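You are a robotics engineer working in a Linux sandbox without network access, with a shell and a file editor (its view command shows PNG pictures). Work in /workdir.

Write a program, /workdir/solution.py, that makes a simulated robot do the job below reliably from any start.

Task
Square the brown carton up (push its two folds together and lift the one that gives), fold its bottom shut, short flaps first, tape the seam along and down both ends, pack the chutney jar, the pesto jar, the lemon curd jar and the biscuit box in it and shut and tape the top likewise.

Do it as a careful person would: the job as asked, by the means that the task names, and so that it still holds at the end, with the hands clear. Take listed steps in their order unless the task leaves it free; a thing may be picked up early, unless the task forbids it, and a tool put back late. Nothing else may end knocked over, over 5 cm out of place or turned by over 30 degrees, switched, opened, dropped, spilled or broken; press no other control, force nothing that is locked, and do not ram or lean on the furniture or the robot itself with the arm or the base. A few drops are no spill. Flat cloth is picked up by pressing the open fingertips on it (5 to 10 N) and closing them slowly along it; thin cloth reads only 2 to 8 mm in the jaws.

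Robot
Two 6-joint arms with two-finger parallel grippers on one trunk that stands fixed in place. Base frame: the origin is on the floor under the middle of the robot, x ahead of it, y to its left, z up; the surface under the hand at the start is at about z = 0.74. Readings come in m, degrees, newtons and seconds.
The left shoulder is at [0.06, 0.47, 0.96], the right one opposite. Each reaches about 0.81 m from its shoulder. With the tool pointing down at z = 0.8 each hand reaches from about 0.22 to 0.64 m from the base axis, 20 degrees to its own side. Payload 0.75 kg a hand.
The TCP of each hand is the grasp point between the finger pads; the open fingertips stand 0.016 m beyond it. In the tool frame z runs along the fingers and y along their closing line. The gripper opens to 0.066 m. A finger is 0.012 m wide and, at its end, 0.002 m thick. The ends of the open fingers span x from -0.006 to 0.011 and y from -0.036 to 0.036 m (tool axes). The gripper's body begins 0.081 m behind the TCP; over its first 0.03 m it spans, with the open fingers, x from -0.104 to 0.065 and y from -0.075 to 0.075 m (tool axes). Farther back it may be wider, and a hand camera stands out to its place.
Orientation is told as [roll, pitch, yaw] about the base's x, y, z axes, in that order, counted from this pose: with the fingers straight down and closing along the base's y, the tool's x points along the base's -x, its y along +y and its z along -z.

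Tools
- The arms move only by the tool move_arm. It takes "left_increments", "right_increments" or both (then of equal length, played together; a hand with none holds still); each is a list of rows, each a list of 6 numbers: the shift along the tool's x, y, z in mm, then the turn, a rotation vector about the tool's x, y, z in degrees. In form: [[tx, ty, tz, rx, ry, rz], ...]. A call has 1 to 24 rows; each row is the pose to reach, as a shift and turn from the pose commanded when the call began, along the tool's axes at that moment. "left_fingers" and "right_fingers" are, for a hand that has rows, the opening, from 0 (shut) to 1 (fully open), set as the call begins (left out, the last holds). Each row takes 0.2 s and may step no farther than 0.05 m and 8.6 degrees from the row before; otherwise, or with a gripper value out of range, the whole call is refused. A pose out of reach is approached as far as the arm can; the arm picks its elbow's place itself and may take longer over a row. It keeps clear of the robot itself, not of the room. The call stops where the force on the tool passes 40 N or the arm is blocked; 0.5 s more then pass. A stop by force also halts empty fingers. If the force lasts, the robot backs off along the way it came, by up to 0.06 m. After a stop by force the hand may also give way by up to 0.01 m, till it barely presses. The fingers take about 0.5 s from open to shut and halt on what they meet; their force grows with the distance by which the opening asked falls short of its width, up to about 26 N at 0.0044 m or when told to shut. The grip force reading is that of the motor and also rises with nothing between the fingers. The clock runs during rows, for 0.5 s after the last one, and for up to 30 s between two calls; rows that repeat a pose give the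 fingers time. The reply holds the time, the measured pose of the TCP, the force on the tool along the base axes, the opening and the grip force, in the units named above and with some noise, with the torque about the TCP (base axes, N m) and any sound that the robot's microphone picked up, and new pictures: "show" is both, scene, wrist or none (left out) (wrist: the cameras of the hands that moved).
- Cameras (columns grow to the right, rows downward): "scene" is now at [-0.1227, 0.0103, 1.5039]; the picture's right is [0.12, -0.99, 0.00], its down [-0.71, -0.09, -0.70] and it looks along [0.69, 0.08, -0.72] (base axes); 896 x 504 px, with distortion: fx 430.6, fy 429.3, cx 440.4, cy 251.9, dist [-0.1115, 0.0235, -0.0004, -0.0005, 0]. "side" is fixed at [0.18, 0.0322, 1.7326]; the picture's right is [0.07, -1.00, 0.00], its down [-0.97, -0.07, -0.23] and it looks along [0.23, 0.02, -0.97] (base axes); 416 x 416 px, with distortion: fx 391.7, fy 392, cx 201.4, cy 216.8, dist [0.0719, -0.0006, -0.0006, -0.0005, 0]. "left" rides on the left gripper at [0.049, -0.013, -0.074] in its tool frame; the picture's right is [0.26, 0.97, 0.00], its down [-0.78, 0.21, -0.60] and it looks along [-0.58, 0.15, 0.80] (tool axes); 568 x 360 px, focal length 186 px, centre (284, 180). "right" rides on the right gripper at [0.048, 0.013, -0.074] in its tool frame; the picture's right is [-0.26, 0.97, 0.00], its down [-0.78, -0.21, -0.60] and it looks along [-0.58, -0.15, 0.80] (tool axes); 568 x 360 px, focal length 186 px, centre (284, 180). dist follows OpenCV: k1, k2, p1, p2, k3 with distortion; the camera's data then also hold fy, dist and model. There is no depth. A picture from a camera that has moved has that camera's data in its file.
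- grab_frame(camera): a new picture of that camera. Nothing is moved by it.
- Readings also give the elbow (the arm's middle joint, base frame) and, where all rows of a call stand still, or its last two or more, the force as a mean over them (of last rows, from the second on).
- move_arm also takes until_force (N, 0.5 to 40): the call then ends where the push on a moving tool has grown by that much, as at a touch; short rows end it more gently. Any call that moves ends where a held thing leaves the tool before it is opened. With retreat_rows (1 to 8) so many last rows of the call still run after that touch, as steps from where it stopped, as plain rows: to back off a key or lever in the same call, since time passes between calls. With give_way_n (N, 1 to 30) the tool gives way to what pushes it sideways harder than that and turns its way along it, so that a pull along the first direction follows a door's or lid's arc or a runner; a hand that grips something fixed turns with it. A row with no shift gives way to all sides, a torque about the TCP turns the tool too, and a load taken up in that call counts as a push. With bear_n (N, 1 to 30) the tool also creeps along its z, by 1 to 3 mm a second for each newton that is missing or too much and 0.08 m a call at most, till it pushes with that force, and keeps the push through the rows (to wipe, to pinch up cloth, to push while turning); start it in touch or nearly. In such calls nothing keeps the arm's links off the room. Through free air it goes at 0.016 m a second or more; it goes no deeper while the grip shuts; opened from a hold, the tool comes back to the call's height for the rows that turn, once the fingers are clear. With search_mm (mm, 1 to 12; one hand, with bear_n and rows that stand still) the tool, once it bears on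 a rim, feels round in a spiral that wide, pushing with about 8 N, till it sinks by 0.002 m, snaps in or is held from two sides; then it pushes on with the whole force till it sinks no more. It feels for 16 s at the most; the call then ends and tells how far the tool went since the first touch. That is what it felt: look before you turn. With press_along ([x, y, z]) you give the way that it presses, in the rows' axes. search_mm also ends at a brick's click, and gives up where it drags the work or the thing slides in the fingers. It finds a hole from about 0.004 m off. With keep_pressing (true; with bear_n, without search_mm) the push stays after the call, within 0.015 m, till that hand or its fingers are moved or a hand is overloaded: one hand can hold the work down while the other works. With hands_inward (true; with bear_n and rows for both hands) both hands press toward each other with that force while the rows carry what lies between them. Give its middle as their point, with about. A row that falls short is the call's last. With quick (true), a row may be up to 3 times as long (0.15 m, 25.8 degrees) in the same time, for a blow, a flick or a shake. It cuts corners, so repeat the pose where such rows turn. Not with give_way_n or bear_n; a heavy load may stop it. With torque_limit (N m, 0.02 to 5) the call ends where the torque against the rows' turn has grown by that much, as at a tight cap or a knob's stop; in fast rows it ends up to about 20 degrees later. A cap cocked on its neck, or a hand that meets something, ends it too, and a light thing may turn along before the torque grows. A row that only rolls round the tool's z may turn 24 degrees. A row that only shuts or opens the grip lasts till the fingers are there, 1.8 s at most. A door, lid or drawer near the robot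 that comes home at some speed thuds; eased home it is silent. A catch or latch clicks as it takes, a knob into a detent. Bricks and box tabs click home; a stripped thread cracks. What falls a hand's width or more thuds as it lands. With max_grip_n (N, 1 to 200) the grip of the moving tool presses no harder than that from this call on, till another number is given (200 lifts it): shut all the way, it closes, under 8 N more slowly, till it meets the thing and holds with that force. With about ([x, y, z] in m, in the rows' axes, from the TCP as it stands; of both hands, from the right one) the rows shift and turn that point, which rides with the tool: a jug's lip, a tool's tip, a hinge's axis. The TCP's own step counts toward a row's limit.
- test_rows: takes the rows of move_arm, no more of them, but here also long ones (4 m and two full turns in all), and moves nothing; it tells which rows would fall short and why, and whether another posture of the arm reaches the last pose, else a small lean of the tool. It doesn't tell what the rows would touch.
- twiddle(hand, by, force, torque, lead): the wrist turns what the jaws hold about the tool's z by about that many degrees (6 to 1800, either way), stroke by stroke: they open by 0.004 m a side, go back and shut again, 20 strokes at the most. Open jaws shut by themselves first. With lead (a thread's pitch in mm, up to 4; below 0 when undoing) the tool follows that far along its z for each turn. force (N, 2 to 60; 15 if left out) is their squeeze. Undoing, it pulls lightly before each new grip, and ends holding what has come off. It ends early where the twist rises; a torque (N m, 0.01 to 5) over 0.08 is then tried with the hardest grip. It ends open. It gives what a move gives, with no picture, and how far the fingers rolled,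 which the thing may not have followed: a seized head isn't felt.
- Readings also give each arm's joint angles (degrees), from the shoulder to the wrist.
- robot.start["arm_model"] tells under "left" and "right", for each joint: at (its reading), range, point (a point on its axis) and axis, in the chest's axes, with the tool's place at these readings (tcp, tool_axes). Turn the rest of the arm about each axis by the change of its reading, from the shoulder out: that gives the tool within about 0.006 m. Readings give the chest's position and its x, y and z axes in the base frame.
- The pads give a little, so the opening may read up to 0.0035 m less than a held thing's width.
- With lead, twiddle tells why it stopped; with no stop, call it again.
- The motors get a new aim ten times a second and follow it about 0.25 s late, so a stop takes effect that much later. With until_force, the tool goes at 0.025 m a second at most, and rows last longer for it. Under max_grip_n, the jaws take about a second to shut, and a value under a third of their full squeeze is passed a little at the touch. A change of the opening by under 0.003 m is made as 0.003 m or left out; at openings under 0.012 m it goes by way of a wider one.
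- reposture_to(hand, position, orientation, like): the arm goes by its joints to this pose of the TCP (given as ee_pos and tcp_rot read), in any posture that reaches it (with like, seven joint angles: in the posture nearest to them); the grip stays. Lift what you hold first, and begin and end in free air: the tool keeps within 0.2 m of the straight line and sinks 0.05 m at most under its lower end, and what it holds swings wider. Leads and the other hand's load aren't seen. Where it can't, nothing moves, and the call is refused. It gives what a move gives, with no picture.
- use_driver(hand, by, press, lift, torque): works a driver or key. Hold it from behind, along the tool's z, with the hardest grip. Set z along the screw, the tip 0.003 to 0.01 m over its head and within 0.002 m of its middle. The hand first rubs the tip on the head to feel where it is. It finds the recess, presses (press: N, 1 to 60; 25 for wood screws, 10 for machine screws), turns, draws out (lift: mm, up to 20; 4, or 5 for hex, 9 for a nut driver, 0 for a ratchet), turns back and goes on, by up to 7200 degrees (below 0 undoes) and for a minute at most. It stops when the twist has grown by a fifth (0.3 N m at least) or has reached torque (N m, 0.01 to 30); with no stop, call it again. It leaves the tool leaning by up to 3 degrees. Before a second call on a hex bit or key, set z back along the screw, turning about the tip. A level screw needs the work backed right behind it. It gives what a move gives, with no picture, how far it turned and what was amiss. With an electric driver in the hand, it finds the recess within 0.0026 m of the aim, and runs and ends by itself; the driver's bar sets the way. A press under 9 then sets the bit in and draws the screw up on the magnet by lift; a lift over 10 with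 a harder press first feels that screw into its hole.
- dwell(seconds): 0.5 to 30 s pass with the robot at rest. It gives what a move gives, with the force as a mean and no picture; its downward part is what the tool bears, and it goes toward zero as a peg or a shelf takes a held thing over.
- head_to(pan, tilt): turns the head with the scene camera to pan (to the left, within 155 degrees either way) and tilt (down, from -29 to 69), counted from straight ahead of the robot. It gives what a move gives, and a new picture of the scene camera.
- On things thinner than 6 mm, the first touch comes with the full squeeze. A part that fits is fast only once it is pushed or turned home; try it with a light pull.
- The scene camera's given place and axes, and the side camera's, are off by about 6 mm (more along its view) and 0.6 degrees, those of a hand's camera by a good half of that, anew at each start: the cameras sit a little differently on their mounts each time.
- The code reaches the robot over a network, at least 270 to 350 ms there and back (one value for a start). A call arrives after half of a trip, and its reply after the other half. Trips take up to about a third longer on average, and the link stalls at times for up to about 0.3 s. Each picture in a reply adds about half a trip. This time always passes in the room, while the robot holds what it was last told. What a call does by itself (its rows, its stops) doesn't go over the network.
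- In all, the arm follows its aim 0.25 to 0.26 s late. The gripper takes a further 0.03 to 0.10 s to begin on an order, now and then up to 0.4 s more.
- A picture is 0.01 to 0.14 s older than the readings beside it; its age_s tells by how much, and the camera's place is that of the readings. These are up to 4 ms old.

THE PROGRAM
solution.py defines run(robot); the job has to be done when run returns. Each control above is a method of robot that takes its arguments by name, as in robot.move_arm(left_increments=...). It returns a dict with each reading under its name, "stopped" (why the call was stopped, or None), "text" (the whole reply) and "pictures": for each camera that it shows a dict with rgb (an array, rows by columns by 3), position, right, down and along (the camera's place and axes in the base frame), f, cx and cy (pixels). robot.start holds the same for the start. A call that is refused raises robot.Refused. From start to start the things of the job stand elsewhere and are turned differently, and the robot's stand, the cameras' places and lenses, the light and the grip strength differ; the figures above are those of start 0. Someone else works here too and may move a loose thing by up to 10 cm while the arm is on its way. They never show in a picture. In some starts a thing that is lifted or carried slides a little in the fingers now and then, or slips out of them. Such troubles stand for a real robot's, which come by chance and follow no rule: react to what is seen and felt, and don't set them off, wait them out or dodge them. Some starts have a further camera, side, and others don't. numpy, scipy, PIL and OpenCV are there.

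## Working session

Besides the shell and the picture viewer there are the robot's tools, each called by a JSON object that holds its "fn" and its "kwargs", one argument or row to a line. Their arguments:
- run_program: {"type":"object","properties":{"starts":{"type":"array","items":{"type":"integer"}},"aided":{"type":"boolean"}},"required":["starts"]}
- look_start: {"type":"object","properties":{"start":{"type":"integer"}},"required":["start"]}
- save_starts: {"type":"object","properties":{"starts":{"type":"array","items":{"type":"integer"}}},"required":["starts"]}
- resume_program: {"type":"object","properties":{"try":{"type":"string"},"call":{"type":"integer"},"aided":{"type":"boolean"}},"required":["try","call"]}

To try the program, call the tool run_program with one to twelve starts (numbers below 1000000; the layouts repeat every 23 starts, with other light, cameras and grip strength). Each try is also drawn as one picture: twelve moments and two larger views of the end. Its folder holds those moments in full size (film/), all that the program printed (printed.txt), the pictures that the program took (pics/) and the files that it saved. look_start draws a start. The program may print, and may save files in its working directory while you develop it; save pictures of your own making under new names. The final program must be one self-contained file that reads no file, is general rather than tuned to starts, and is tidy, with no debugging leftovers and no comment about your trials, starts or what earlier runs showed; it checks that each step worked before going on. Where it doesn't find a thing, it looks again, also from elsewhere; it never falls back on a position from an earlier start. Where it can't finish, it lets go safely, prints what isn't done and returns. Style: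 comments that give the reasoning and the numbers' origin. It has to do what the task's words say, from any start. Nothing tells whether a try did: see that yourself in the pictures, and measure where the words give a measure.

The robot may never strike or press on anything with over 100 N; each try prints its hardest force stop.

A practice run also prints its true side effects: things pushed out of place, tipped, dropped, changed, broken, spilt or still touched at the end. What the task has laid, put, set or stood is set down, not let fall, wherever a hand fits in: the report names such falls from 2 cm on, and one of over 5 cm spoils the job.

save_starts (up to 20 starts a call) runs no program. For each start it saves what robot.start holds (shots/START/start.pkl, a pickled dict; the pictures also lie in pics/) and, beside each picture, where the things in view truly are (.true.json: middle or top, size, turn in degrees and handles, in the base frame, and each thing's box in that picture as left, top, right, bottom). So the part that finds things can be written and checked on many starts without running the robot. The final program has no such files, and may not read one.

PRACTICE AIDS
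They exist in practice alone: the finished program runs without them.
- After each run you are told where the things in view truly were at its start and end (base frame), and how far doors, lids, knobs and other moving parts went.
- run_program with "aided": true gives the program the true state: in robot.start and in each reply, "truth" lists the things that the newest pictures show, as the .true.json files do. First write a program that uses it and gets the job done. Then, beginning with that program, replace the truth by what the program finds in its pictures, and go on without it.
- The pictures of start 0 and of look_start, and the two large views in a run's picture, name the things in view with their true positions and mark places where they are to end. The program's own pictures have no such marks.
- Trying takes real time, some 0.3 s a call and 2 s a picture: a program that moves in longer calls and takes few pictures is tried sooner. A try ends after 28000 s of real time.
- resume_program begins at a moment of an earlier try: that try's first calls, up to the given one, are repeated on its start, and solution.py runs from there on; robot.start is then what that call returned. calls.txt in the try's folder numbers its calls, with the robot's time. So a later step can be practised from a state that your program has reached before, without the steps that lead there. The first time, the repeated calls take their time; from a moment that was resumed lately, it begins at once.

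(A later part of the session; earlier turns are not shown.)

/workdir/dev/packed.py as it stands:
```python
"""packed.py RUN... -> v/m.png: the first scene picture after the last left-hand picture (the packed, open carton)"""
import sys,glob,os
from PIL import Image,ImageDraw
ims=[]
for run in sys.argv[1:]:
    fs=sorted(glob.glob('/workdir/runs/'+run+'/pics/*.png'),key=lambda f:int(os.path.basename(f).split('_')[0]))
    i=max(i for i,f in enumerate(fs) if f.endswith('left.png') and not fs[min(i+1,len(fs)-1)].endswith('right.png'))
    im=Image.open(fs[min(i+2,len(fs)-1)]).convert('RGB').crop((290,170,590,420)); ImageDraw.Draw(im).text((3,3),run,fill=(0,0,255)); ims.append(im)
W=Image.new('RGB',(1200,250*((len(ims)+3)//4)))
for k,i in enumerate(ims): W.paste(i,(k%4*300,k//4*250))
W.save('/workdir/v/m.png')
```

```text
truly, parts that move: brown carton back bottom flap turns from 90 (shut) to 0 (open) degrees: 0 at the start, -15 to 90.3 on the way, 90 at the end; brown carton front bottom flap turns from 90 (shut) to 0 (open) degrees: 0 at the start, -57.3 to 90.3 on the way, 90 at the end; brown carton right bottom flap turns from 90 (shut) to 0 (open) degrees: -0 at the start, -0 to 103.5 on the way, 89.7 at the end; brown carton left bottom flap turns from 90 (shut) to 0 (open) degrees: 0 at the start, -1.8 to 97.1 on the way, 89.7 at the end; brown carton back wall turns from 90 (shut) to 0 (open) degrees: 178 at the start, 45 to 178 on the way, 92.6 at the end; brown carton left wall turns from 90 (shut) to 0 (open) degrees: 2 at the start, 2 to 135 on the way, 87.4 at the end; brown carton back top flap turns from 90 (shut) to 0 (open) degrees: 0 at the start, -45.6 to 90.3 on the way, 90.2 at the end; brown carton left top flap turns from 90 (shut) to 0 (open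) degrees: 0 at the start, -30.7 to 106.6 on the way, 90 at the end
The carton is packed, shut and taped.

start 295: the program ran to its end; ended at 1430 s after 794 calls; force stops 0; side effects: none; picture: runs/154_start295/film.png
truly, at the start (base frame, m): brown carton middle [0.401, -0.202, 0.742], turned -68.0 degrees; chutney jar middle [0.628, 0.089, 0.778], turned 61.0 degrees; brown carton inside top [0.36, -0.219, 0.818], turned -68.0 degrees; pesto jar middle [0.553, 0.118, 0.778], turned 70.0 degrees; lemon curd jar middle [0.478, 0.147, 0.778], turned 79.0 degrees; biscuit box middle [0.404, 0.175, 0.774], turned 69.0 degrees; brown carton left bottom flap middle [0.313, -0.21, 0.748], turned to 0.0 degrees (shut 90.0, open 0.0); brown carton left wall middle [0.392, -0.179, 0.748], turned to 2.0 degrees (shut 90.0, open 0.0); brown carton front bottom flap middle [0.319, -0.235, 0.742], turned to 0.0 degrees (shut 90.0, open 0.0); brown carton left top flap middle [0.471, -0.147, 0.748], turned to 0.0 degrees (shut 90.0, open 0.0); pantry tray middle [0.508, 0.135, 0.746], turned 69.0 degrees; brown carton front top flap middle [0.484, -0.169, 0.742], turned to 0.0 degrees (shut 90.0, open 0.0); brown carton back bottom flap middle [0.375, -0.374, 0.751], turned to 0.0 degrees (shut 90.0, open 0.0); brown carton back wall middle [0.457, -0.341, 0.751], turned to 178.0 degrees (shut 90.0, open 0.0); brown carton back top flap middle [0.54, -0.308, 0.751], turned to 0.0 degrees (shut 90.0, open 0.0)
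truly, at the end (base frame, m): brown carton middle [0.373, -0.058, 0.792], turned -33.0 degrees; chutney jar middle [0.268, -0.122, 0.782], turned -41.0 degrees; pesto jar middle [0.327, -0.166, 0.781], turned -33.0 degrees; lemon curd jar middle [0.392, -0.142, 0.782], turned 34.0 degrees; biscuit box middle [0.335, -0.083, 0.777], turned 59.0 degrees; brown carton back top flap middle [0.315, -0.158, 0.843], turned to 90.2 degrees (shut 90.0, open 0.0); brown carton right top flap middle [0.386, -0.16, 0.839], turned to 90.0 degrees (shut 90.0, open 0.0); brown carton back wall middle [0.294, -0.19, 0.792], turned to 92.5 degrees (shut 90.0, open 0.0); brown carton left top flap middle [0.281, -0.088, 0.839], turned to 90.0 degrees (shut 90.0, open 0.0); brown carton front top flap middle [0.352, -0.09, 0.843], turned to 90.3 degrees (shut 90.0, open 0.0); brown carton right wall middle [0.419, -0.179, 0.792], turned to 87.5 degrees (shut 90.0, open 0.0); brown carton left wall middle [0.248, -0.068, 0.792], turned to 87.5 degrees (shut 90.0, open 0.0); brown carton back bottom flap middle [0.315, -0.158, 0.742], turned to 90.0 degrees (shut 90.0, open 0.0); brown carton left bottom flap middle [0.281, -0.088, 0.745], turned to 89.7 degrees (shut 90.0, open 0.0); brown carton front bottom flap middle [0.352, -0.09, 0.742], turned to 90.0 degrees (shut 90.0, open 0.0); pantry tray middle [0.508, 0.135, 0.746], turned 69.0 degrees
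truly, parts that move: brown carton left bottom flap turns from 90 (shut) to 0 (open) degrees: 0 at the start, -1.1 to 98.6 on the way, 89.7 at the end; brown carton left wall turns from 90 (shut) to 0 (open) degrees: 2 at the start, 2 to 135 on the way, 87.5 at the end; brown carton front bottom flap turns from 90 (shut) to 0 (open) degrees: 0 at the start, -55 to 90.3 on the way, 90 at the end; brown carton left top flap turns from 90 (shut) to 0 (open) degrees: 0 at the start, -30.3 to 100.4 on the way, 90 at the end; brown carton front top flap turns from 90 (shut) to 0 (open) degrees: 0 at the start, -50.1 to 90.3 on the way, 90.3 at the end; brown carton back bottom flap turns from 90 (shut) to 0 (open) degrees: 0 at the start, -14.4 to 90.3 on the way, 90 at the end; brown carton back wall turns from 90 (shut) to 0 (open) degrees: 178 at the start, 45 to 178 on the way, 92.5 at the end; brown carton back top flap turns from 90 (shut) to 0 (open) degrees: 0 at the start, -50.7 to 90.3 on the way, 90.2 at the end
The carton is packed, shut and taped.

start 296: the program ran to its end; ended at 1346 s after 724 calls; force stops 0; side effects: none; picture: runs/154_start296/film.png
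truly, at the start (base frame, m): brown carton middle [0.465, -0.136, 0.742], turned -60.0 degrees; chutney jar middle [0.606, 0.208, 0.778], turned 97.0 degrees; brown carton inside top [0.427, -0.158, 0.818], turned -60.0 degrees; pesto jar middle [0.528, 0.188, 0.778], turned 106.0 degrees; lemon curd jar middle [0.451, 0.168, 0.778], turned 115.0 degrees; biscuit box middle [0.374, 0.147, 0.774], turned 105.0 degrees; brown carton left bottom flap middle [0.379, -0.156, 0.748], turned to 0.0 degrees (shut 90.0, open 0.0); brown carton front bottom flap middle [0.388, -0.18, 0.742], turned to 0.0 degrees (shut 90.0, open 0.0); brown carton left wall middle [0.453, -0.114, 0.748], turned to 2.0 degrees (shut 90.0, open 0.0); pantry tray middle [0.482, 0.176, 0.746], turned 105.0 degrees; brown carton back bottom flap middle [0.463, -0.31, 0.751], turned to 0.0 degrees (shut 90.0, open 0.0); brown carton left top flap middle [0.527, -0.072, 0.748], turned to 0.0 degrees (shut 90.0, open 0.0); brown carton front top flap middle [0.542, -0.092, 0.742], turned to 0.0 degrees (shut 90.0, open 0.0); brown carton back wall middle [0.54, -0.266, 0.751], turned to 178.0 degrees (shut 90.0, open 0.0); brown carton back top flap middle [0.617, -0.222, 0.751], turned to 0.0 degrees (shut 90.0, open 0.0)
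truly, at the end (base frame, m): brown carton middle [0.377, -0.054, 0.792], turned -33.0 degrees; chutney jar middle [0.271, -0.12, 0.782], turned -13.0 degrees; pesto jar middle [0.335, -0.16, 0.781], turned 0.0 degrees; lemon curd jar middle [0.396, -0.136, 0.782], turned 73.0 degrees; biscuit box middle [0.34, -0.081, 0.776], turned 60.0 degrees; brown carton back top flap middle [0.32, -0.154, 0.843], turned to 90.2 degrees (shut 90.0, open 0.0); brown carton right top flap middle [0.391, -0.156, 0.839], turned to 90.0 degrees (shut 90.0, open 0.0); brown carton back wall middle [0.299, -0.186, 0.792], turned to 92.4 degrees (shut 90.0, open 0.0); brown carton left top flap middle [0.285, -0.084, 0.839], turned to 90.0 degrees (shut 90.0, open 0.0); brown carton front top flap middle [0.356, -0.086, 0.843], turned to 90.3 degrees (shut 90.0, open 0.0); brown carton right wall middle [0.424, -0.175, 0.792], turned to 87.6 degrees (shut 90.0, open 0.0); brown carton left wall middle [0.252, -0.065, 0.792], turned to 87.6 degrees (shut 90.0, open 0.0); brown carton back bottom flap middle [0.32, -0.154, 0.742], turned to 90.0 degrees (shut 90.0, open 0.0); brown carton left bottom flap middle [0.285, -0.084, 0.745], turned to 89.7 degrees (shut 90.0, open 0.0); brown carton front bottom flap middle [0.356, -0.086, 0.742], turned to 90.0 degrees (shut 90.0, open 0.0); pantry tray middle [0.482, 0.176, 0.746], turned 105.0 degrees
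truly, parts that move: brown carton left bottom flap turns from 90 (shut) to 0 (open) degrees: 0 at the start, -1.3 to 98.2 on the way, 89.7 at the end; brown carton front bottom flap turns from 90 (shut) to 0 (open) degrees: 0 at the start, -55.4 to 90.3 on the way, 90 at the end; brown carton left wall turns from 90 (shut) to 0 (open) degrees: 2 at the start, 2 to 135 on the way, 87.6 at the end; brown carton back bottom flap turns from 90 (shut) to 0 (open) degrees: 0 at the start, -13.7 to 90.3 on the way, 90 at the end; brown carton left top flap turns from 90 (shut) to 0 (open) degrees: 0 at the start, -30.4 to 105.5 on the way, 90 at the end; brown carton front top flap turns from 90 (shut) to 0 (open) degrees: 0 at the start, -48.7 to 90.3 on the way, 90.3 at the end; brown carton back wall turns from 90 (shut) to 0 (open) degrees: 178 at the start, 45 to 178 on the way, 92.4 at the end; brown carton back top flap turns from 90 (shut) to 0 (open) degrees: 0 at the start, -49.3 to 90.3 on the way, 90.2 at the end
The carton is packed, shut and taped.

start 297: the program ran to its end; ended at 1290 s after 699 calls; force stops 0; side effects: none; picture: runs/154_start297/film.png
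truly, at the start (base frame, m): brown carton middle [0.404, -0.084, 0.742], turned -58.0 degrees; chutney jar middle [0.587, 0.192, 0.778], turned 78.0 degrees; brown carton inside top [0.366, -0.108, 0.818], turned -58.0 degrees; pesto jar middle [0.507, 0.197, 0.778], turned 87.0 degrees; lemon curd jar middle [0.427, 0.202, 0.778], turned 96.0 degrees; biscuit box middle [0.347, 0.208, 0.774], turned 86.0 degrees; brown carton left bottom flap middle [0.319, -0.108, 0.748], turned to 0.0 degrees (shut 90.0, open 0.0); brown carton left wall middle [0.39, -0.062, 0.748], turned to 2.0 degrees (shut 90.0, open 0.0); brown carton front bottom flap middle [0.329, -0.131, 0.742], turned to 0.0 degrees (shut 90.0, open 0.0); brown carton left top flap middle [0.462, -0.017, 0.748], turned to 0.0 degrees (shut 90.0, open 0.0); brown carton front top flap middle [0.479, -0.036, 0.742], turned to 0.0 degrees (shut 90.0, open 0.0); brown carton back bottom flap middle [0.41, -0.258, 0.751], turned to 0.0 degrees (shut 90.0, open 0.0); brown carton back wall middle [0.484, -0.21, 0.751], turned to 178.0 degrees (shut 90.0, open 0.0); brown carton back top flap middle [0.559, -0.162, 0.751], turned to 0.0 degrees (shut 90.0, open 0.0); pantry tray middle [0.459, 0.2, 0.746], turned 86.0 degrees; red tape gun middle [0.519, -0.428, 0.769], turned 25.0 degrees
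truly, at the end (base frame, m): brown carton middle [0.379, -0.049, 0.792], turned -33.0 degrees; chutney jar middle [0.273, -0.115, 0.782], turned -28.0 degrees; pesto jar middle [0.337, -0.154, 0.781], turned -19.0 degrees; lemon curd jar middle [0.4, -0.132, 0.782], turned 54.0 degrees; biscuit box middle [0.342, -0.077, 0.776], turned 59.0 degrees; brown carton back top flap middle [0.323, -0.149, 0.843], turned to 90.2 degrees (shut 90.0, open 0.0); brown carton right top flap middle [0.394, -0.151, 0.839], turned to 90.0 degrees (shut 90.0, open 0.0); brown carton back wall middle [0.302, -0.181, 0.792], turned to 92.5 degrees (shut 90.0, open 0.0); brown carton left top flap middle [0.288, -0.079, 0.839], turned to 90.0 degrees (shut 90.0, open 0.0); brown carton front top flap middle [0.359, -0.081, 0.843], turned to 90.3 degrees (shut 90.0, open 0.0); brown carton right wall middle [0.426, -0.17, 0.792], turned to 87.5 degrees (shut 90.0, open 0.0); brown carton left wall middle [0.255, -0.06, 0.792], turned to 87.5 degrees (shut 90.0, open 0.0); brown carton back bottom flap middle [0.323, -0.149, 0.742], turned to 90.0 degrees (shut 90.0, open 0.0); brown carton left bottom flap middle [0.288, -0.079, 0.745], turned to 89.7 degrees (shut 90.0, open 0.0); pantry tray middle [0.459, 0.2, 0.746], turned 86.0 degrees; brown carton front bottom flap middle [0.359, -0.081, 0.742], turned to 90.0 degrees (shut 90.0, open 0.0)
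truly, parts that move: brown carton left bottom flap turns from 90 (shut) to 0 (open) degrees: 0 at the start, -0.7 to 97.3 on the way, 89.7 at the end; brown carton left wall turns from 90 (shut) to 0 (open) degrees: 2 at the start, 2 to 135 on the way, 87.5 at the end; brown carton front bottom flap turns from 90 (shut) to 0 (open) degrees: 0 at the start, -55.7 to 90.3 on the way, 90 at the end; brown carton left top flap turns from 90 (shut) to 0 (open) degrees: 0 at the start, -30.5 to 105.9 on the way, 90 at the end; brown carton front top flap turns from 90 (shut) to 0 (open) degrees: 0 at the start, -50.2 to 90.3 on the way, 90.3 at the end; brown carton back bottom flap turns from 90 (shut) to 0 (open) degrees: 0 at the start, -13.9 to 90.3 on the way, 90 at the end; brown carton back wall turns from 90 (shut) to 0 (open) degrees: 178 at the start, 45 to 178 on the way, 92.5 at the end; brown carton back top flap turns from 90 (shut) to 0 (open) degrees: 0 at the start, -53.1 to 90.3 on the way, 90.2 at the end
The carton is packed, shut and taped.

start 298: the program ran to its end; ended at 1390 s after 733 calls; force stops 0; side effects: none; picture: runs/154_start298/film.png
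truly, at the start (base frame, m): chutney jar middle [0.396, 0.125, 0.778], turned -95.0 degrees; brown carton inside top [0.454, -0.12, 0.818], turned -115.0 degrees; pesto jar middle [0.476, 0.128, 0.778], turned -86.0 degrees; lemon curd jar middle [0.556, 0.132, 0.778], turned -77.0 degrees; biscuit box middle [0.636, 0.136, 0.774], turned -87.0 degrees; brown carton back bottom flap middle [0.349, -0.237, 0.751], turned to 0.0 degrees (shut 90.0, open 0.0); brown carton front bottom flap middle [0.414, -0.102, 0.742], turned to 0.0 degrees (shut 90.0, open 0.0); brown carton left bottom flap middle [0.428, -0.08, 0.748], turned to 0.0 degrees (shut 90.0, open 0.0); yellow napkin middle [0.471, 0.499, 0.742], its own corners [[0.65, 0.323, 0.74], [0.651, 0.676, 0.74], [0.29, 0.673, 0.74], [0.29, 0.324, 0.74]], 100% lying open; brown carton back wall middle [0.43, -0.275, 0.751], turned to 178.0 degrees (shut 90.0, open 0.0); brown carton left wall middle [0.505, -0.117, 0.748], turned to 2.0 degrees (shut 90.0, open 0.0)
truly, at the end (base frame, m): brown carton middle [0.374, -0.056, 0.792], turned -33.0 degrees; chutney jar middle [0.395, -0.144, 0.782], turned -110.0 degrees; brown carton inside top [0.333, -0.12, 0.748], turned -33.0 degrees; pesto jar middle [0.33, -0.161, 0.78], turned 175.0 degrees; lemon curd jar middle [0.271, -0.117, 0.782], turned -180.0 degrees; biscuit box middle [0.339, -0.086, 0.776], turned -120.0 degrees; brown carton back top flap middle [0.317, -0.156, 0.843], turned to 90.2 degrees (shut 90.0, open 0.0); brown carton right top flap middle [0.388, -0.158, 0.839], turned to 90.0 degrees (shut 90.0, open 0.0); brown carton back wall middle [0.296, -0.188, 0.792], turned to 92.5 degrees (shut 90.0, open 0.0); brown carton left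 top flap middle [0.282, -0.086, 0.839], turned to 90.0 degrees (shut 90.0, open 0.0); brown carton front top flap middle [0.353, -0.088, 0.843], turned to 90.3 degrees (shut 90.0, open 0.0); brown carton right wall middle [0.421, -0.177, 0.792], turned to 87.5 degrees (shut 90.0, open 0.0); brown carton left wall middle [0.249, -0.067, 0.792], turned to 87.5 degrees (shut 90.0, open 0.0); brown carton back bottom flap middle [0.317, -0.156, 0.742], turned to 90.0 degrees (shut 90.0, open 0.0); brown carton left bottom flap middle [0.282, -0.086, 0.745], turned to 89.7 degrees (shut 90.0, open 0.0); brown carton front bottom flap middle [0.353, -0.088, 0.742], turned to 90.0 degrees (shut 90.0, open 0.0)
truly, parts that move: brown carton back bottom flap turns from 90 (shut) to 0 (open) degrees: 0 at the start, -15.2 to 90.3 on the way, 90 at the end; brown carton front bottom flap turns from 90 (shut) to 0 (open) degrees: 0 at the start, -54.3 to 90.3 on the way, 90 at the end; brown carton left bottom flap turns from 90 (shut) to 0 (open) degrees: 0 at the start, -0.5 to 98.4 on the way, 89.7 at the end; brown carton back wall turns from 90 (shut) to 0 (open) degrees: 178 at the start, 45 to 178 on the way, 92.5 at the end; brown carton left wall turns from 90 (shut) to 0 (open) degrees: 2 at the start, 2 to 135 on the way, 87.5 at the end; brown carton back top flap turns from 90 (shut) to 0 (open) degrees: 0 at the start, -49.7 to 90.3 on the way, 90.2 at the end; brown carton front top flap turns from 90 (shut) to 0 (open) degrees: 0 at the start, -50 to 90.3 on the way, 90.3 at the end; brown carton left top flap turns from 90 (shut) to 0 (open) degrees: 0 at the start, -30.5 to 106.3 on the way, 90 at the end
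The carton is packed, shut and taped.

start 299: the program ran to its end; ended at 1443 s after 771 calls; force stops 1, the hardest at 66 N; side effects: none; picture: runs/154_start299/film.png
truly, at the start (base frame, m): brown carton middle [0.358, 0.006, 0.742], turned -72.0 degrees; chutney jar middle [0.684, 0.192, 0.778], turned 73.0 degrees; brown carton inside top [0.316, -0.008, 0.818], turned -72.0 degrees; pesto jar middle [0.605, 0.205, 0.778], turned 82.0 degrees; lemon curd jar middle [0.526, 0.217, 0.778], turned 91.0 degrees; biscuit box middle [0.447, 0.229, 0.774], turned 81.0 degrees; brown carton left wall middle [0.351, 0.03, 0.748], turned to 2.0 degrees (shut 90.0, open 0.0); brown carton left bottom flap middle [0.27, 0.004, 0.748], turned to 0.0 degrees (shut 90.0, open 0.0); brown carton front bottom flap middle [0.274, -0.021, 0.742], turned to 0.0 degrees (shut 90.0, open 0.0); brown carton left top flap middle [0.432, 0.056, 0.748], turned to 0.0 degrees (shut 90.0, open 0.0); brown carton back wall middle [0.404, -0.137, 0.751], turned to 178.0 degrees (shut 90.0, open 0.0); brown carton front top flap middle [0.443, 0.033, 0.742], turned to 0.0 degrees (shut 90.0, open 0.0); brown carton back bottom flap middle [0.319, -0.164, 0.751], turned to 0.0 degrees (shut 90.0, open 0.0); brown carton back top flap middle [0.488, -0.11, 0.751], turned to 0.0 degrees (shut 90.0, open 0.0); pantry tray middle [0.558, 0.212, 0.746], turned 81.0 degrees; yellow napkin middle [0.421, 0.549, 0.742], its own corners [[0.6, 0.373, 0.74], [0.6, 0.727, 0.74], [0.24, 0.723, 0.74], [0.24, 0.374, 0.74]], 100% lying open
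truly, at the end (base frame, m): brown carton middle [0.372, -0.053, 0.792], turned -33.0 degrees; chutney jar middle [0.269, -0.119, 0.782], turned -34.0 degrees; brown carton inside top [0.33, -0.117, 0.748], turned -33.0 degrees; pesto jar middle [0.331, -0.158, 0.781], turned -29.0 degrees; lemon curd jar middle [0.395, -0.141, 0.782], turned 40.0 degrees; biscuit box middle [0.336, -0.084, 0.776], turned 59.0 degrees; brown carton back top flap middle [0.314, -0.153, 0.843], turned to 90.2 degrees (shut 90.0, open 0.0); brown carton right top flap middle [0.385, -0.155, 0.839], turned to 90.0 degrees (shut 90.0, open 0.0); brown carton back wall middle [0.293, -0.185, 0.792], turned to 92.5 degrees (shut 90.0, open 0.0); brown carton left top flap middle [0.28, -0.083, 0.839], turned to 90.0 degrees (shut 90.0, open 0.0); brown carton front top flap middle [0.351, -0.085, 0.843], turned to 90.3 degrees (shut 90.0, open 0.0); brown carton right wall middle [0.418, -0.174, 0.792], turned to 87.5 degrees (shut 90.0, open 0.0); brown carton left wall middle [0.247, -0.063, 0.792], turned to 87.5 degrees (shut 90.0, open 0.0); brown carton back bottom flap middle [0.314, -0.153, 0.742], turned to 90.0 degrees (shut 90.0, open 0.0); brown carton left bottom flap middle [0.28, -0.083, 0.745], turned to 89.7 degrees (shut 90.0, open 0.0); brown carton front bottom flap middle [0.351, -0.085, 0.742], turned to 90.0 degrees (shut 90.0, open 0.0)
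truly, parts that move: brown carton left wall turns from 90 (shut) to 0 (open) degrees: 2 at the start, 2 to 135 on the way, 87.5 at the end; brown carton left bottom flap turns from 90 (shut) to 0 (open) degrees: 0 at the start, -1.1 to 97.8 on the way, 89.7 at the end; brown carton front bottom flap turns from 90 (shut) to 0 (open) degrees: 0 at the start, -54.8 to 90.3 on the way, 90 at the end; brown carton left top flap turns from 90 (shut) to 0 (open) degrees: 0 at the start, -30.4 to 104.9 on the way, 90 at the end; brown carton back wall turns from 90 (shut) to 0 (open) degrees: 178 at the start, 45 to 178 on the way, 92.5 at the end; brown carton front top flap turns from 90 (shut) to 0 (open) degrees: 0 at the start, -48.8 to 90.3 on the way, 90.3 at the end; brown carton back bottom flap turns from 90 (shut) to 0 (open) degrees: 0 at the start, -13.9 to 90.3 on the way, 90 at the end; brown carton back top flap turns from 90 (shut) to 0 (open) degrees: 0 at the start, -49.9 to 90.3 on the way, 90.2 at the end
The carton is packed, shut and taped.

start 300: the program ran to its end; ended at 1306 s after 713 calls; force stops 0; side effects: none; picture: runs/154_start300/film.png
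truly, at the start (base frame, m): brown carton middle [0.42, -0.156, 0.742], turned -81.0 degrees; chutney jar middle [0.479, 0.147, 0.778], turned -77.0 degrees; brown carton inside top [0.376, -0.163, 0.818], turned -81.0 degrees; pesto jar middle [0.554, 0.175, 0.778], turned -68.0 degrees; lemon curd jar middle [0.629, 0.203, 0.778], turned -59.0 degrees; biscuit box middle [0.704, 0.231, 0.774], turned -69.0 degrees; brown carton left bottom flap middle [0.332, -0.145, 0.748], turned to 0.0 degrees (shut 90.0, open 0.0); brown carton left wall middle [0.416, -0.131, 0.748], turned to 2.0 degrees (shut 90.0, open 0.0); brown carton front bottom flap middle [0.333, -0.171, 0.742], turned to 0.0 degrees (shut 90.0, open 0.0); brown carton back bottom flap middle [0.357, -0.319, 0.751], turned to 0.0 degrees (shut 90.0, open 0.0); brown carton back wall middle [0.445, -0.304, 0.751], turned to 178.0 degrees (shut 90.0, open 0.0); brown carton left top flap middle [0.5, -0.117, 0.748], turned to 0.0 degrees (shut 90.0, open 0.0); brown carton front top flap middle [0.508, -0.142, 0.742], turned to 0.0 degrees (shut 90.0, open 0.0); brown carton back top flap middle [0.533, -0.289, 0.751], turned to 0.0 degrees (shut 90.0, open 0.0); yellow napkin middle [0.471, 0.499, 0.742], its own corners [[0.65, 0.323, 0.74], [0.651, 0.676, 0.74], [0.29, 0.673, 0.74], [0.29, 0.324, 0.74]], 100% lying open; red tape gun middle [0.481, -0.516, 0.769], turned -9.0 degrees
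truly, at the end (base frame, m): brown carton middle [0.375, -0.052, 0.792], turned -33.0 degrees; chutney jar middle [0.397, -0.139, 0.782], turned -120.0 degrees; brown carton inside top [0.334, -0.117, 0.748], turned -33.0 degrees; pesto jar middle [0.331, -0.16, 0.781], turned -176.0 degrees; lemon curd jar middle [0.269, -0.12, 0.782], turned -171.0 degrees; biscuit box middle [0.339, -0.08, 0.776], turned -120.0 degrees; brown carton back top flap middle [0.318, -0.153, 0.843], turned to 90.2 degrees (shut 90.0, open 0.0); brown carton right top flap middle [0.389, -0.154, 0.839], turned to 90.0 degrees (shut 90.0, open 0.0); brown carton back wall middle [0.298, -0.185, 0.792], turned to 92.6 degrees (shut 90.0, open 0.0); brown carton left top flap middle [0.283, -0.083, 0.839], turned to 90.0 degrees (shut 90.0, open 0.0); brown carton front top flap middle [0.354, -0.084, 0.843], turned to 90.3 degrees (shut 90.0, open 0.0); brown carton right wall middle [0.422, -0.173, 0.792], turned to 87.4 degrees (shut 90.0, open 0.0); brown carton left wall middle [0.25, -0.064, 0.792], turned to 87.4 degrees (shut 90.0, open 0.0); brown carton back bottom flap middle [0.318, -0.153, 0.742], turned to 90.0 degrees (shut 90.0, open 0.0); brown carton left bottom flap middle [0.283, -0.083, 0.745], turned to 89.7 degrees (shut 90.0, open 0.0); brown carton front bottom flap middle [0.354, -0.084, 0.742], turned to 90.0 degrees (shut 90.0, open 0.0)
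truly, parts that move: brown carton left bottom flap turns from 90 (shut) to 0 (open) degrees: 0 at the start, -1.5 to 96.4 on the way, 89.7 at the end; brown carton left wall turns from 90 (shut) to 0 (open) degrees: 2 at the start, 2 to 135 on the way, 87.4 at the end; brown carton front bottom flap turns from 90 (shut) to 0 (open) degrees: 0 at the start, -55 to 90.3 on the way, 90 at the end; brown carton back bottom flap turns from 90 (shut) to 0 (open) degrees: 0 at the start, -13.8 to 90.3 on the way, 90 at the end; brown carton back wall turns from 90 (shut) to 0 (open) degrees: 178 at the start, 45 to 178 on the way, 92.6 at the end; brown carton left top flap turns from 90 (shut) to 0 (open) degrees: 0 at the start, -30.5 to 106.2 on the way, 90 at the end; brown carton front top flap turns from 90 (shut) to 0 (open) degrees: 0 at the start, -52.6 to 90.3 on the way, 90.3 at the end; brown carton back top flap turns from 90 (shut) to 0 (open) degrees: 0 at the start, -53.4 to 90.3 on the way, 90.2 at the end
The carton is packed, shut and taped.
```

```bash
cd /workdir && for d in runs/154_*; do echo "$d: $(tr '\n' '|' < $d/printed.txt)"; done
```

```text
runs/154_start282: The carton is packed, shut and taped.|
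runs/154_start290: The carton is packed, shut and taped.|
runs/154_start291: The carton is packed, shut and taped.|
runs/154_start292: The carton is packed, shut and taped.|
runs/154_start293: The carton is packed, shut and taped.|
runs/154_start294: The carton is packed, shut and taped.|
runs/154_start295: The carton is packed, shut and taped.|
runs/154_start296: The carton is packed, shut and taped.|
runs/154_start297: The carton is packed, shut and taped.|
runs/154_start298: The carton is packed, shut and taped.|
runs/154_start299: The carton is packed, shut and taped.|
runs/154_start300: The carton is packed, shut and taped.|
```

```bash
cd /workdir
python3 dev/tapes.py 154_start282 154_start29{0,1,2,3,4} && cp v/m.png v/t1.png && python3 dev/tapes.py 154_start29{5,6,7,8,9} 154_start300 && cp v/m.png v/t2.png && python3 dev/packed.py 154_start282 154_start29{0..9} 154_start300 && cp v/m.png v/p.png; awk 'NF>4' runs/154_start299/calls.txt | head; awk '{printf "%s", substr($4,1,1)} NR%100==0{print "<"NR}' runs/154_start299/calls.txt; ls runs/154_start299 runs/154_start299/film
```

```text
154_start282 1 1 [1.06, 0.99]
154_start290 1 1 [1.06, 0.99]
154_start291 1 1 [1.07, 1.0]
154_start292 1 1 [1.06, 0.99]
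154_start293 1 1 [1.07, 1.0]
154_start294 1 1 [1.06, 0.99]
154_start295 1 1 [1.07, 0.99]
154_start296 1 1 [1.06, 0.99]
154_start297 1 1 [1.06, 0.99]
154_start298 1 1 [1.06, 0.99]
154_start299 1 1 [1.06, 0.99]
154_start300 1 1 [1.06, 0.99]
rrhmgggggmmmgmmmmmmmmmmmmmgmmmgmmmmmmmmmmmmmgggmgmgmgmgmmgmgmgmmmgmmgmgmgmgmgmmgmgrrmggggmgmmmgmmmmm<100
mmmmmmmmgmmmgmmmmmmmmmmmmmmrgmrgmmmgmmmmmmmmmmmmmgmmmgmmmmmmmmmmmmmmmmmmmmmmmmmmmmmmmmmmmmmgmgmmmmmm<200
mmmgmmmmmmmmmmmmmmmmmmmgmmmmmmmggmgmmmmmmmmmgmgmmmmmmmmmggmmgmmmmmmmmmmmmmgmmmmgmmmmmmmmmmmmgmmmmmmm<300
gmmmmmmmmmggmmmmmmmmgmmmmgmmmmmmmmmgmgmmgmmmmmmmmgmmgmmmmmmmmmmmmgmmmmmmmmmmmmmmmmmmmmmmmmmmmmmmmmmm<400
mmmmmmmmmggmgmgmmmmgmmmmmmmmmmmmmmmgmmgmmmmmmmmmmmmgmmgmmmmmmmmmmmmgmgmgmmgmmgmmmmmgmmmmmmmmmmmmmmgm<500
gmmgmmgmmmmmgmmmmmmmmmmmmmmgmgmmgmmgmmmmmmgmmmmmmmmmmmmmmgmgmmgmmgmmmmmmmmmmmgmmgmmmmmmgmmmmmmmmmmmm<600
mmgmmgmmmmmmmmmmmggmmgmmmmmmmmmmmmgmgmmmmmmgmmmmgmmmmmmmmmmmmgmmmmmmgmmmmmmmmgmmmmgmmmmmmmmmgmgmmgmm<700
mmmmmmgmmgmmmmmmmmmmmmgmmmmmmmmmmmmmmmmmmmmmmmmmmmmmmmmmmmmmmmmmmmggmgmruns/154_start299:
calls.txt
film
film.png
pics
printed.txt
solution.py

runs/154_start299/film:
00_0s.png
01_164s.png
02_434s.png
03_568s.png
04_749s.png
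05_873s.png
06_1113s.png
07_1148s.png
08_1185s.png
09_1233s.png
10_1389s.png
11_1443s.png
```

View /workdir/v/t1.png

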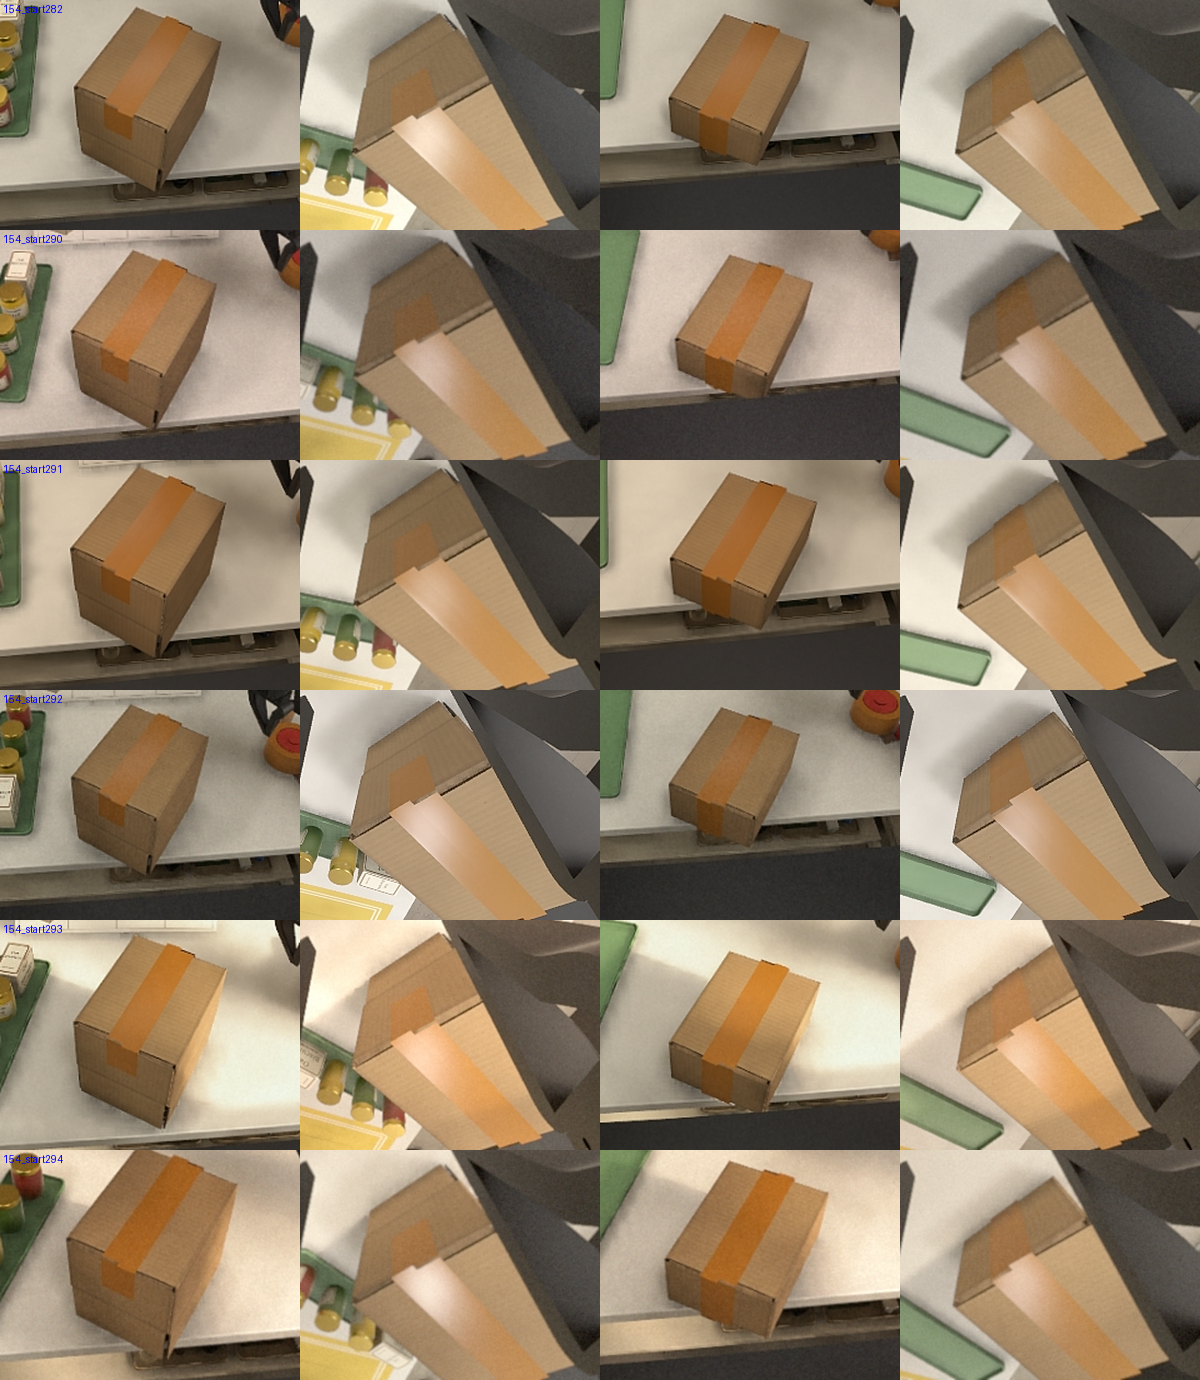

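View /workdir/v/t2.png

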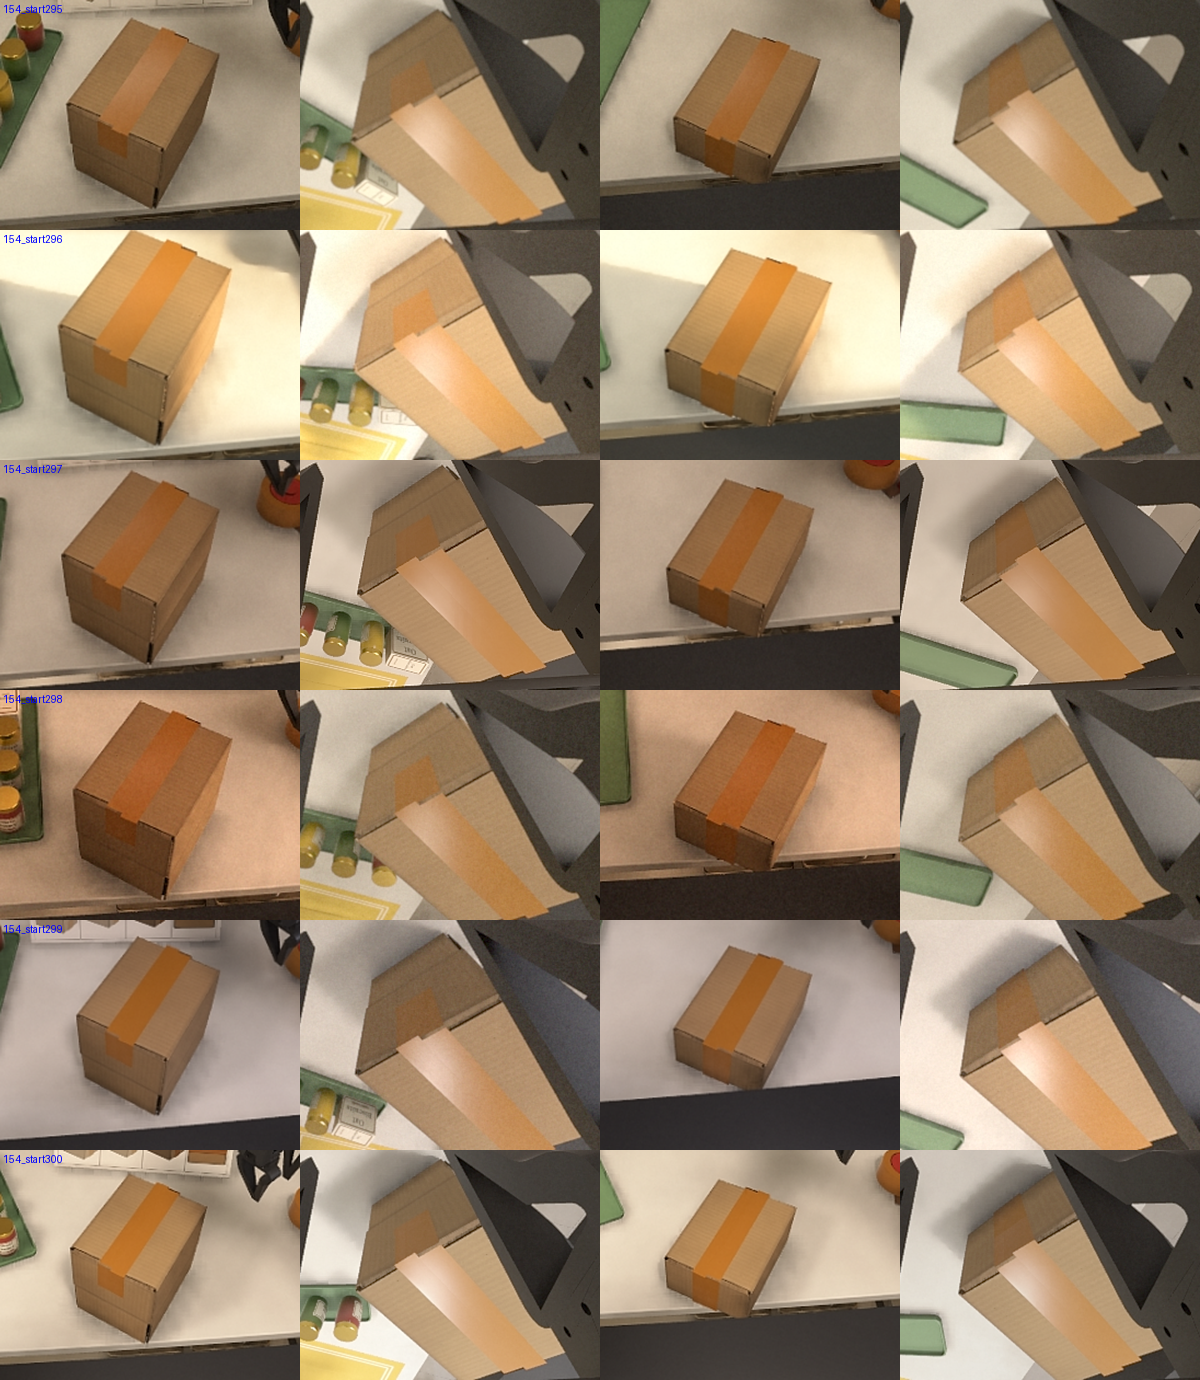

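View /workdir/v/p.png

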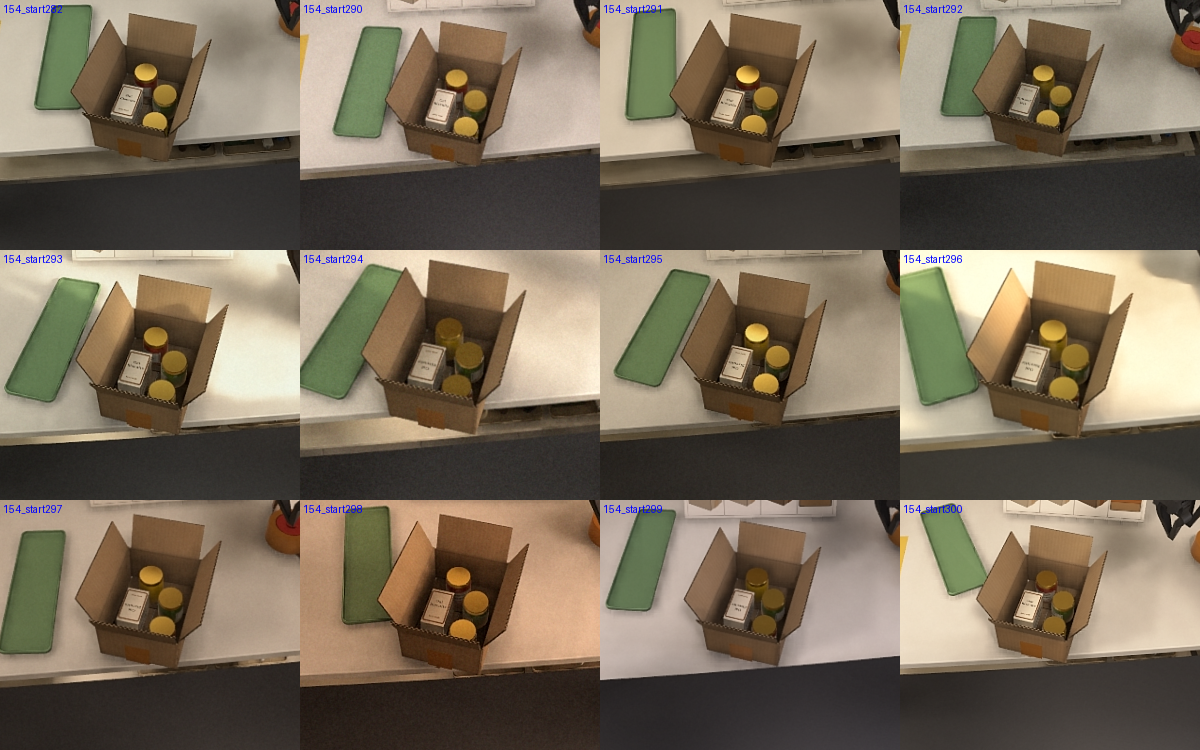

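```bash
cd /workdir; sed -n 105,135p runs/154_start299/calls.txt | tr '\n' ';'; echo; grep -n "suppress(Stopped\|except Stopped" solution.py; sed -n '/def call/,/def grip/p' src/a_core.py | head -150; sed -n '/def feel/,/^    def [a-z_]*(/p' src/a_core.py; CROP=330,150,730,420 SC=1.5 python3 dev/pic.py 154_start299:113,129,132,136 2>&1 | tail -2
```

```text
105 201.8 s move_arm;106 202.9 s move_arm;107 204.6 s move_arm;108 208.9 s move_arm;109 209.3 s grab_frame;110 215.0 s move_arm;111 216.8 s move_arm;112 217.9 s move_arm;113 218.3 s grab_frame;114 219.6 s move_arm;115 220.7 s move_arm;116 221.7 s move_arm;117 222.9 s move_arm;118 224.0 s move_arm;119 225.0 s move_arm;120 226.0 s move_arm;121 227.1 s move_arm;122 228.1 s move_arm;123 229.2 s move_arm;124 230.3 s move_arm;125 231.5 s move_arm;126 233.8 s move_arm;127 237.4 s move_arm;128 238.5 s reposture_to;129 238.9 s grab_frame;130 244.7 s move_arm;131 245.8 s reposture_to;132 246.2 s grab_frame;133 251.1 s move_arm;134 252.7 s move_arm;135 253.8 s move_arm;
1289:        with contextlib.suppress(Stopped):
1797:            except Stopped:  # the gun has slipped out, and the stop has taken the left hand's push off the seam
2355:    with contextlib.suppress(Stopped):
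    def call(self, name, **arguments):
        reply = getattr(self.robot, name)(**arguments)
        if "left_ee_pos" in reply:
            for arm in self.arms:
                arm.read(reply)
        for line in reply["text"].splitlines():
            if line.startswith("heard"):
                self.heard += re.findall("rip|snap|thud", line)
        return reply

    def reposture(self, arm, q):
        """Go to these joint angles by the robot's own planner, which also makes the command known."""
        arm.goal_joints, arm.lean, arm.trim = q, np.zeros(6), np.zeros(6)
        position, axes = arm.aim(arm.chain(q)[2])
        self.call("reposture_to", hand=arm.name, position=position.tolist(), like=np.insert(q, 2, 0).tolist(),
                  orientation=Rotation.from_matrix(axes @ FINGERS_DOWN).as_euler("xyz", degrees=True).tolist())
        arm.sent, arm.lost = (position, axes), False

    def move(self, paths, step=0.03, swing=6.0, fingers=None, push=None, rest=0, **options):
        """Play {arm: pose or list of poses} together.

        step (m) and swing (degrees) limit a row of 0.2 s, as do 4 N and 6 degrees in shoulder or elbow (faster,
        their friction reads as 40 N); rest adds rows that stand still; push is {arm: force} that the fingertips
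        are to exert from the first of the poses on.
        """
        fingers, push = fingers or {}, push or {}
        paths = {arm: [arm.within_reach(pose) for pose in ([path] if isinstance(path, tuple) else path)]
                 for arm, path in paths.items()}
        for arm in (*fingers, *push):
            paths.setdefault(arm, [arm.goal])
        rows = {arm: [] for arm in paths}
        for i in range(max(map(len, paths.values()))):
            ends = {arm: path[min(i, len(path) - 1)] for arm, path in paths.items()}
            gains = {arm: push.get(arm, arm.push) - arm.push for arm in paths}
            count = int(np.ceil(max(max(np.linalg.norm(end[0] - arm.goal[0]) / step, np.linalg.norm(gains[arm]) / 4,
                                        np.linalg.norm(rotvec(arm.goal[1].T @ end[1])) / swing, arm.bending(end) / 6, 1)
                                    for arm, end in ends.items()) - 1e-6))
            for arm, end in ends.items():
                for pose in between(arm.goal, end, count):
                    arm.push = arm.push + gains[arm] / count
                    rows[arm].append(arm.aim(pose))
        self.send({arm: poses + poses[-1:] * rest for arm, poses in rows.items()}, fingers, **options)

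    def send(self, commands, fingers=None, **options):
        """Send {arm: commanded poses}, with rows added where a step is over the robot's limit."""
        rows = {arm: [arm.sent] for arm in commands}
        for poses in zip(*commands.values()):
            steps = [increment(rows[arm][-1], pose) for arm, pose in zip(rows, poses)]
            count = 1 + int(max(max(np.linalg.norm(step[:3]) / 49, np.linalg.norm(step[3:]) / 8.4) for step in steps))
            for arm, pose in zip(rows, poses):
                rows[arm] += between(rows[arm][-1], pose, count)
        for first in range(1, len(next(iter(rows.values()))), 24):
            arguments = dict(options)
            for arm, poses in rows.items():
                arguments[arm.name + "_increments"] = [increment(arm.sent, pose) for pose in poses[first:first + 24]]
                if fingers and arm in fingers and first == 1:
                    arguments[arm.name + "_fingers"] = float(fingers[arm])
            reply = self.call("move_arm", **arguments)
            for arm, poses in rows.items():
                arm.sent = poses[first:first + 24][-1]
            stopped = reply["stopped"] or ("out of reach" if "out of reach" in reply["text"] else None)
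            if stopped:
                row = re.search(r"row (\d+) \((\w+) hand", stopped)
                for arm in self.arms:
                    arm.lose_command()
                    if row and row[2] != arm.name and arm in rows:  # the other moving hand keeps that row's command
                        arm.sent = rows[arm][:first + int(row[1])][-1]
                raise Stopped(stopped.split(";")[0].split(" (the readings")[0])

    def settle(self, *arms):
        """In free air: take out what the readings show to be left of the error."""
        rows = {}
        for arm in arms:
            error = arm.goal_joints - arm.nearest(arm.pose, arm.goal_joints)
            error[3:] *= abs(arm.goal_joints[4]) > 12  # a straight wrist's rolls are ill-defined
            lean = np.clip(arm.lean + error / 0.2, -1, 1)
            arm.lean, arm.trim = lean, np.clip(arm.trim + 0.8 * error, -2.5, 2.5)
            rows[arm] = [arm.aim(arm.goal)]
        self.send(rows)

    def place(self, paths, **options):
        """Move through free air and settle."""
        self.move(paths, **options)
        self.settle(*paths)

    def grip(self, fingers, **options):
    def feel(self, ways, reach, lag=0.004, step=0.004):
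        """Advance {arm: direction} in steps till each arm trails by `lag`, so touches something.

        The pose readings are steady, while the force readings carry up to 15 N of friction; only the upward
        one, with about 5 N, is of use too.  Returns the arms that touched within `reach`.
        """
        ways, touched = dict(ways), []
        for _ in range(int(np.ceil(reach / step))):
            self.move({arm: arm.shifted(way * step) for arm, way in ways.items()})
            for arm in [arm for arm, way in ways.items() if arm.lag @ way > lag or -arm.force[2] * way[2] > 12]:
                touched.append(arm)
                del ways[arm]
            if not ways:
                break
        return touched
(1800, 810)
```

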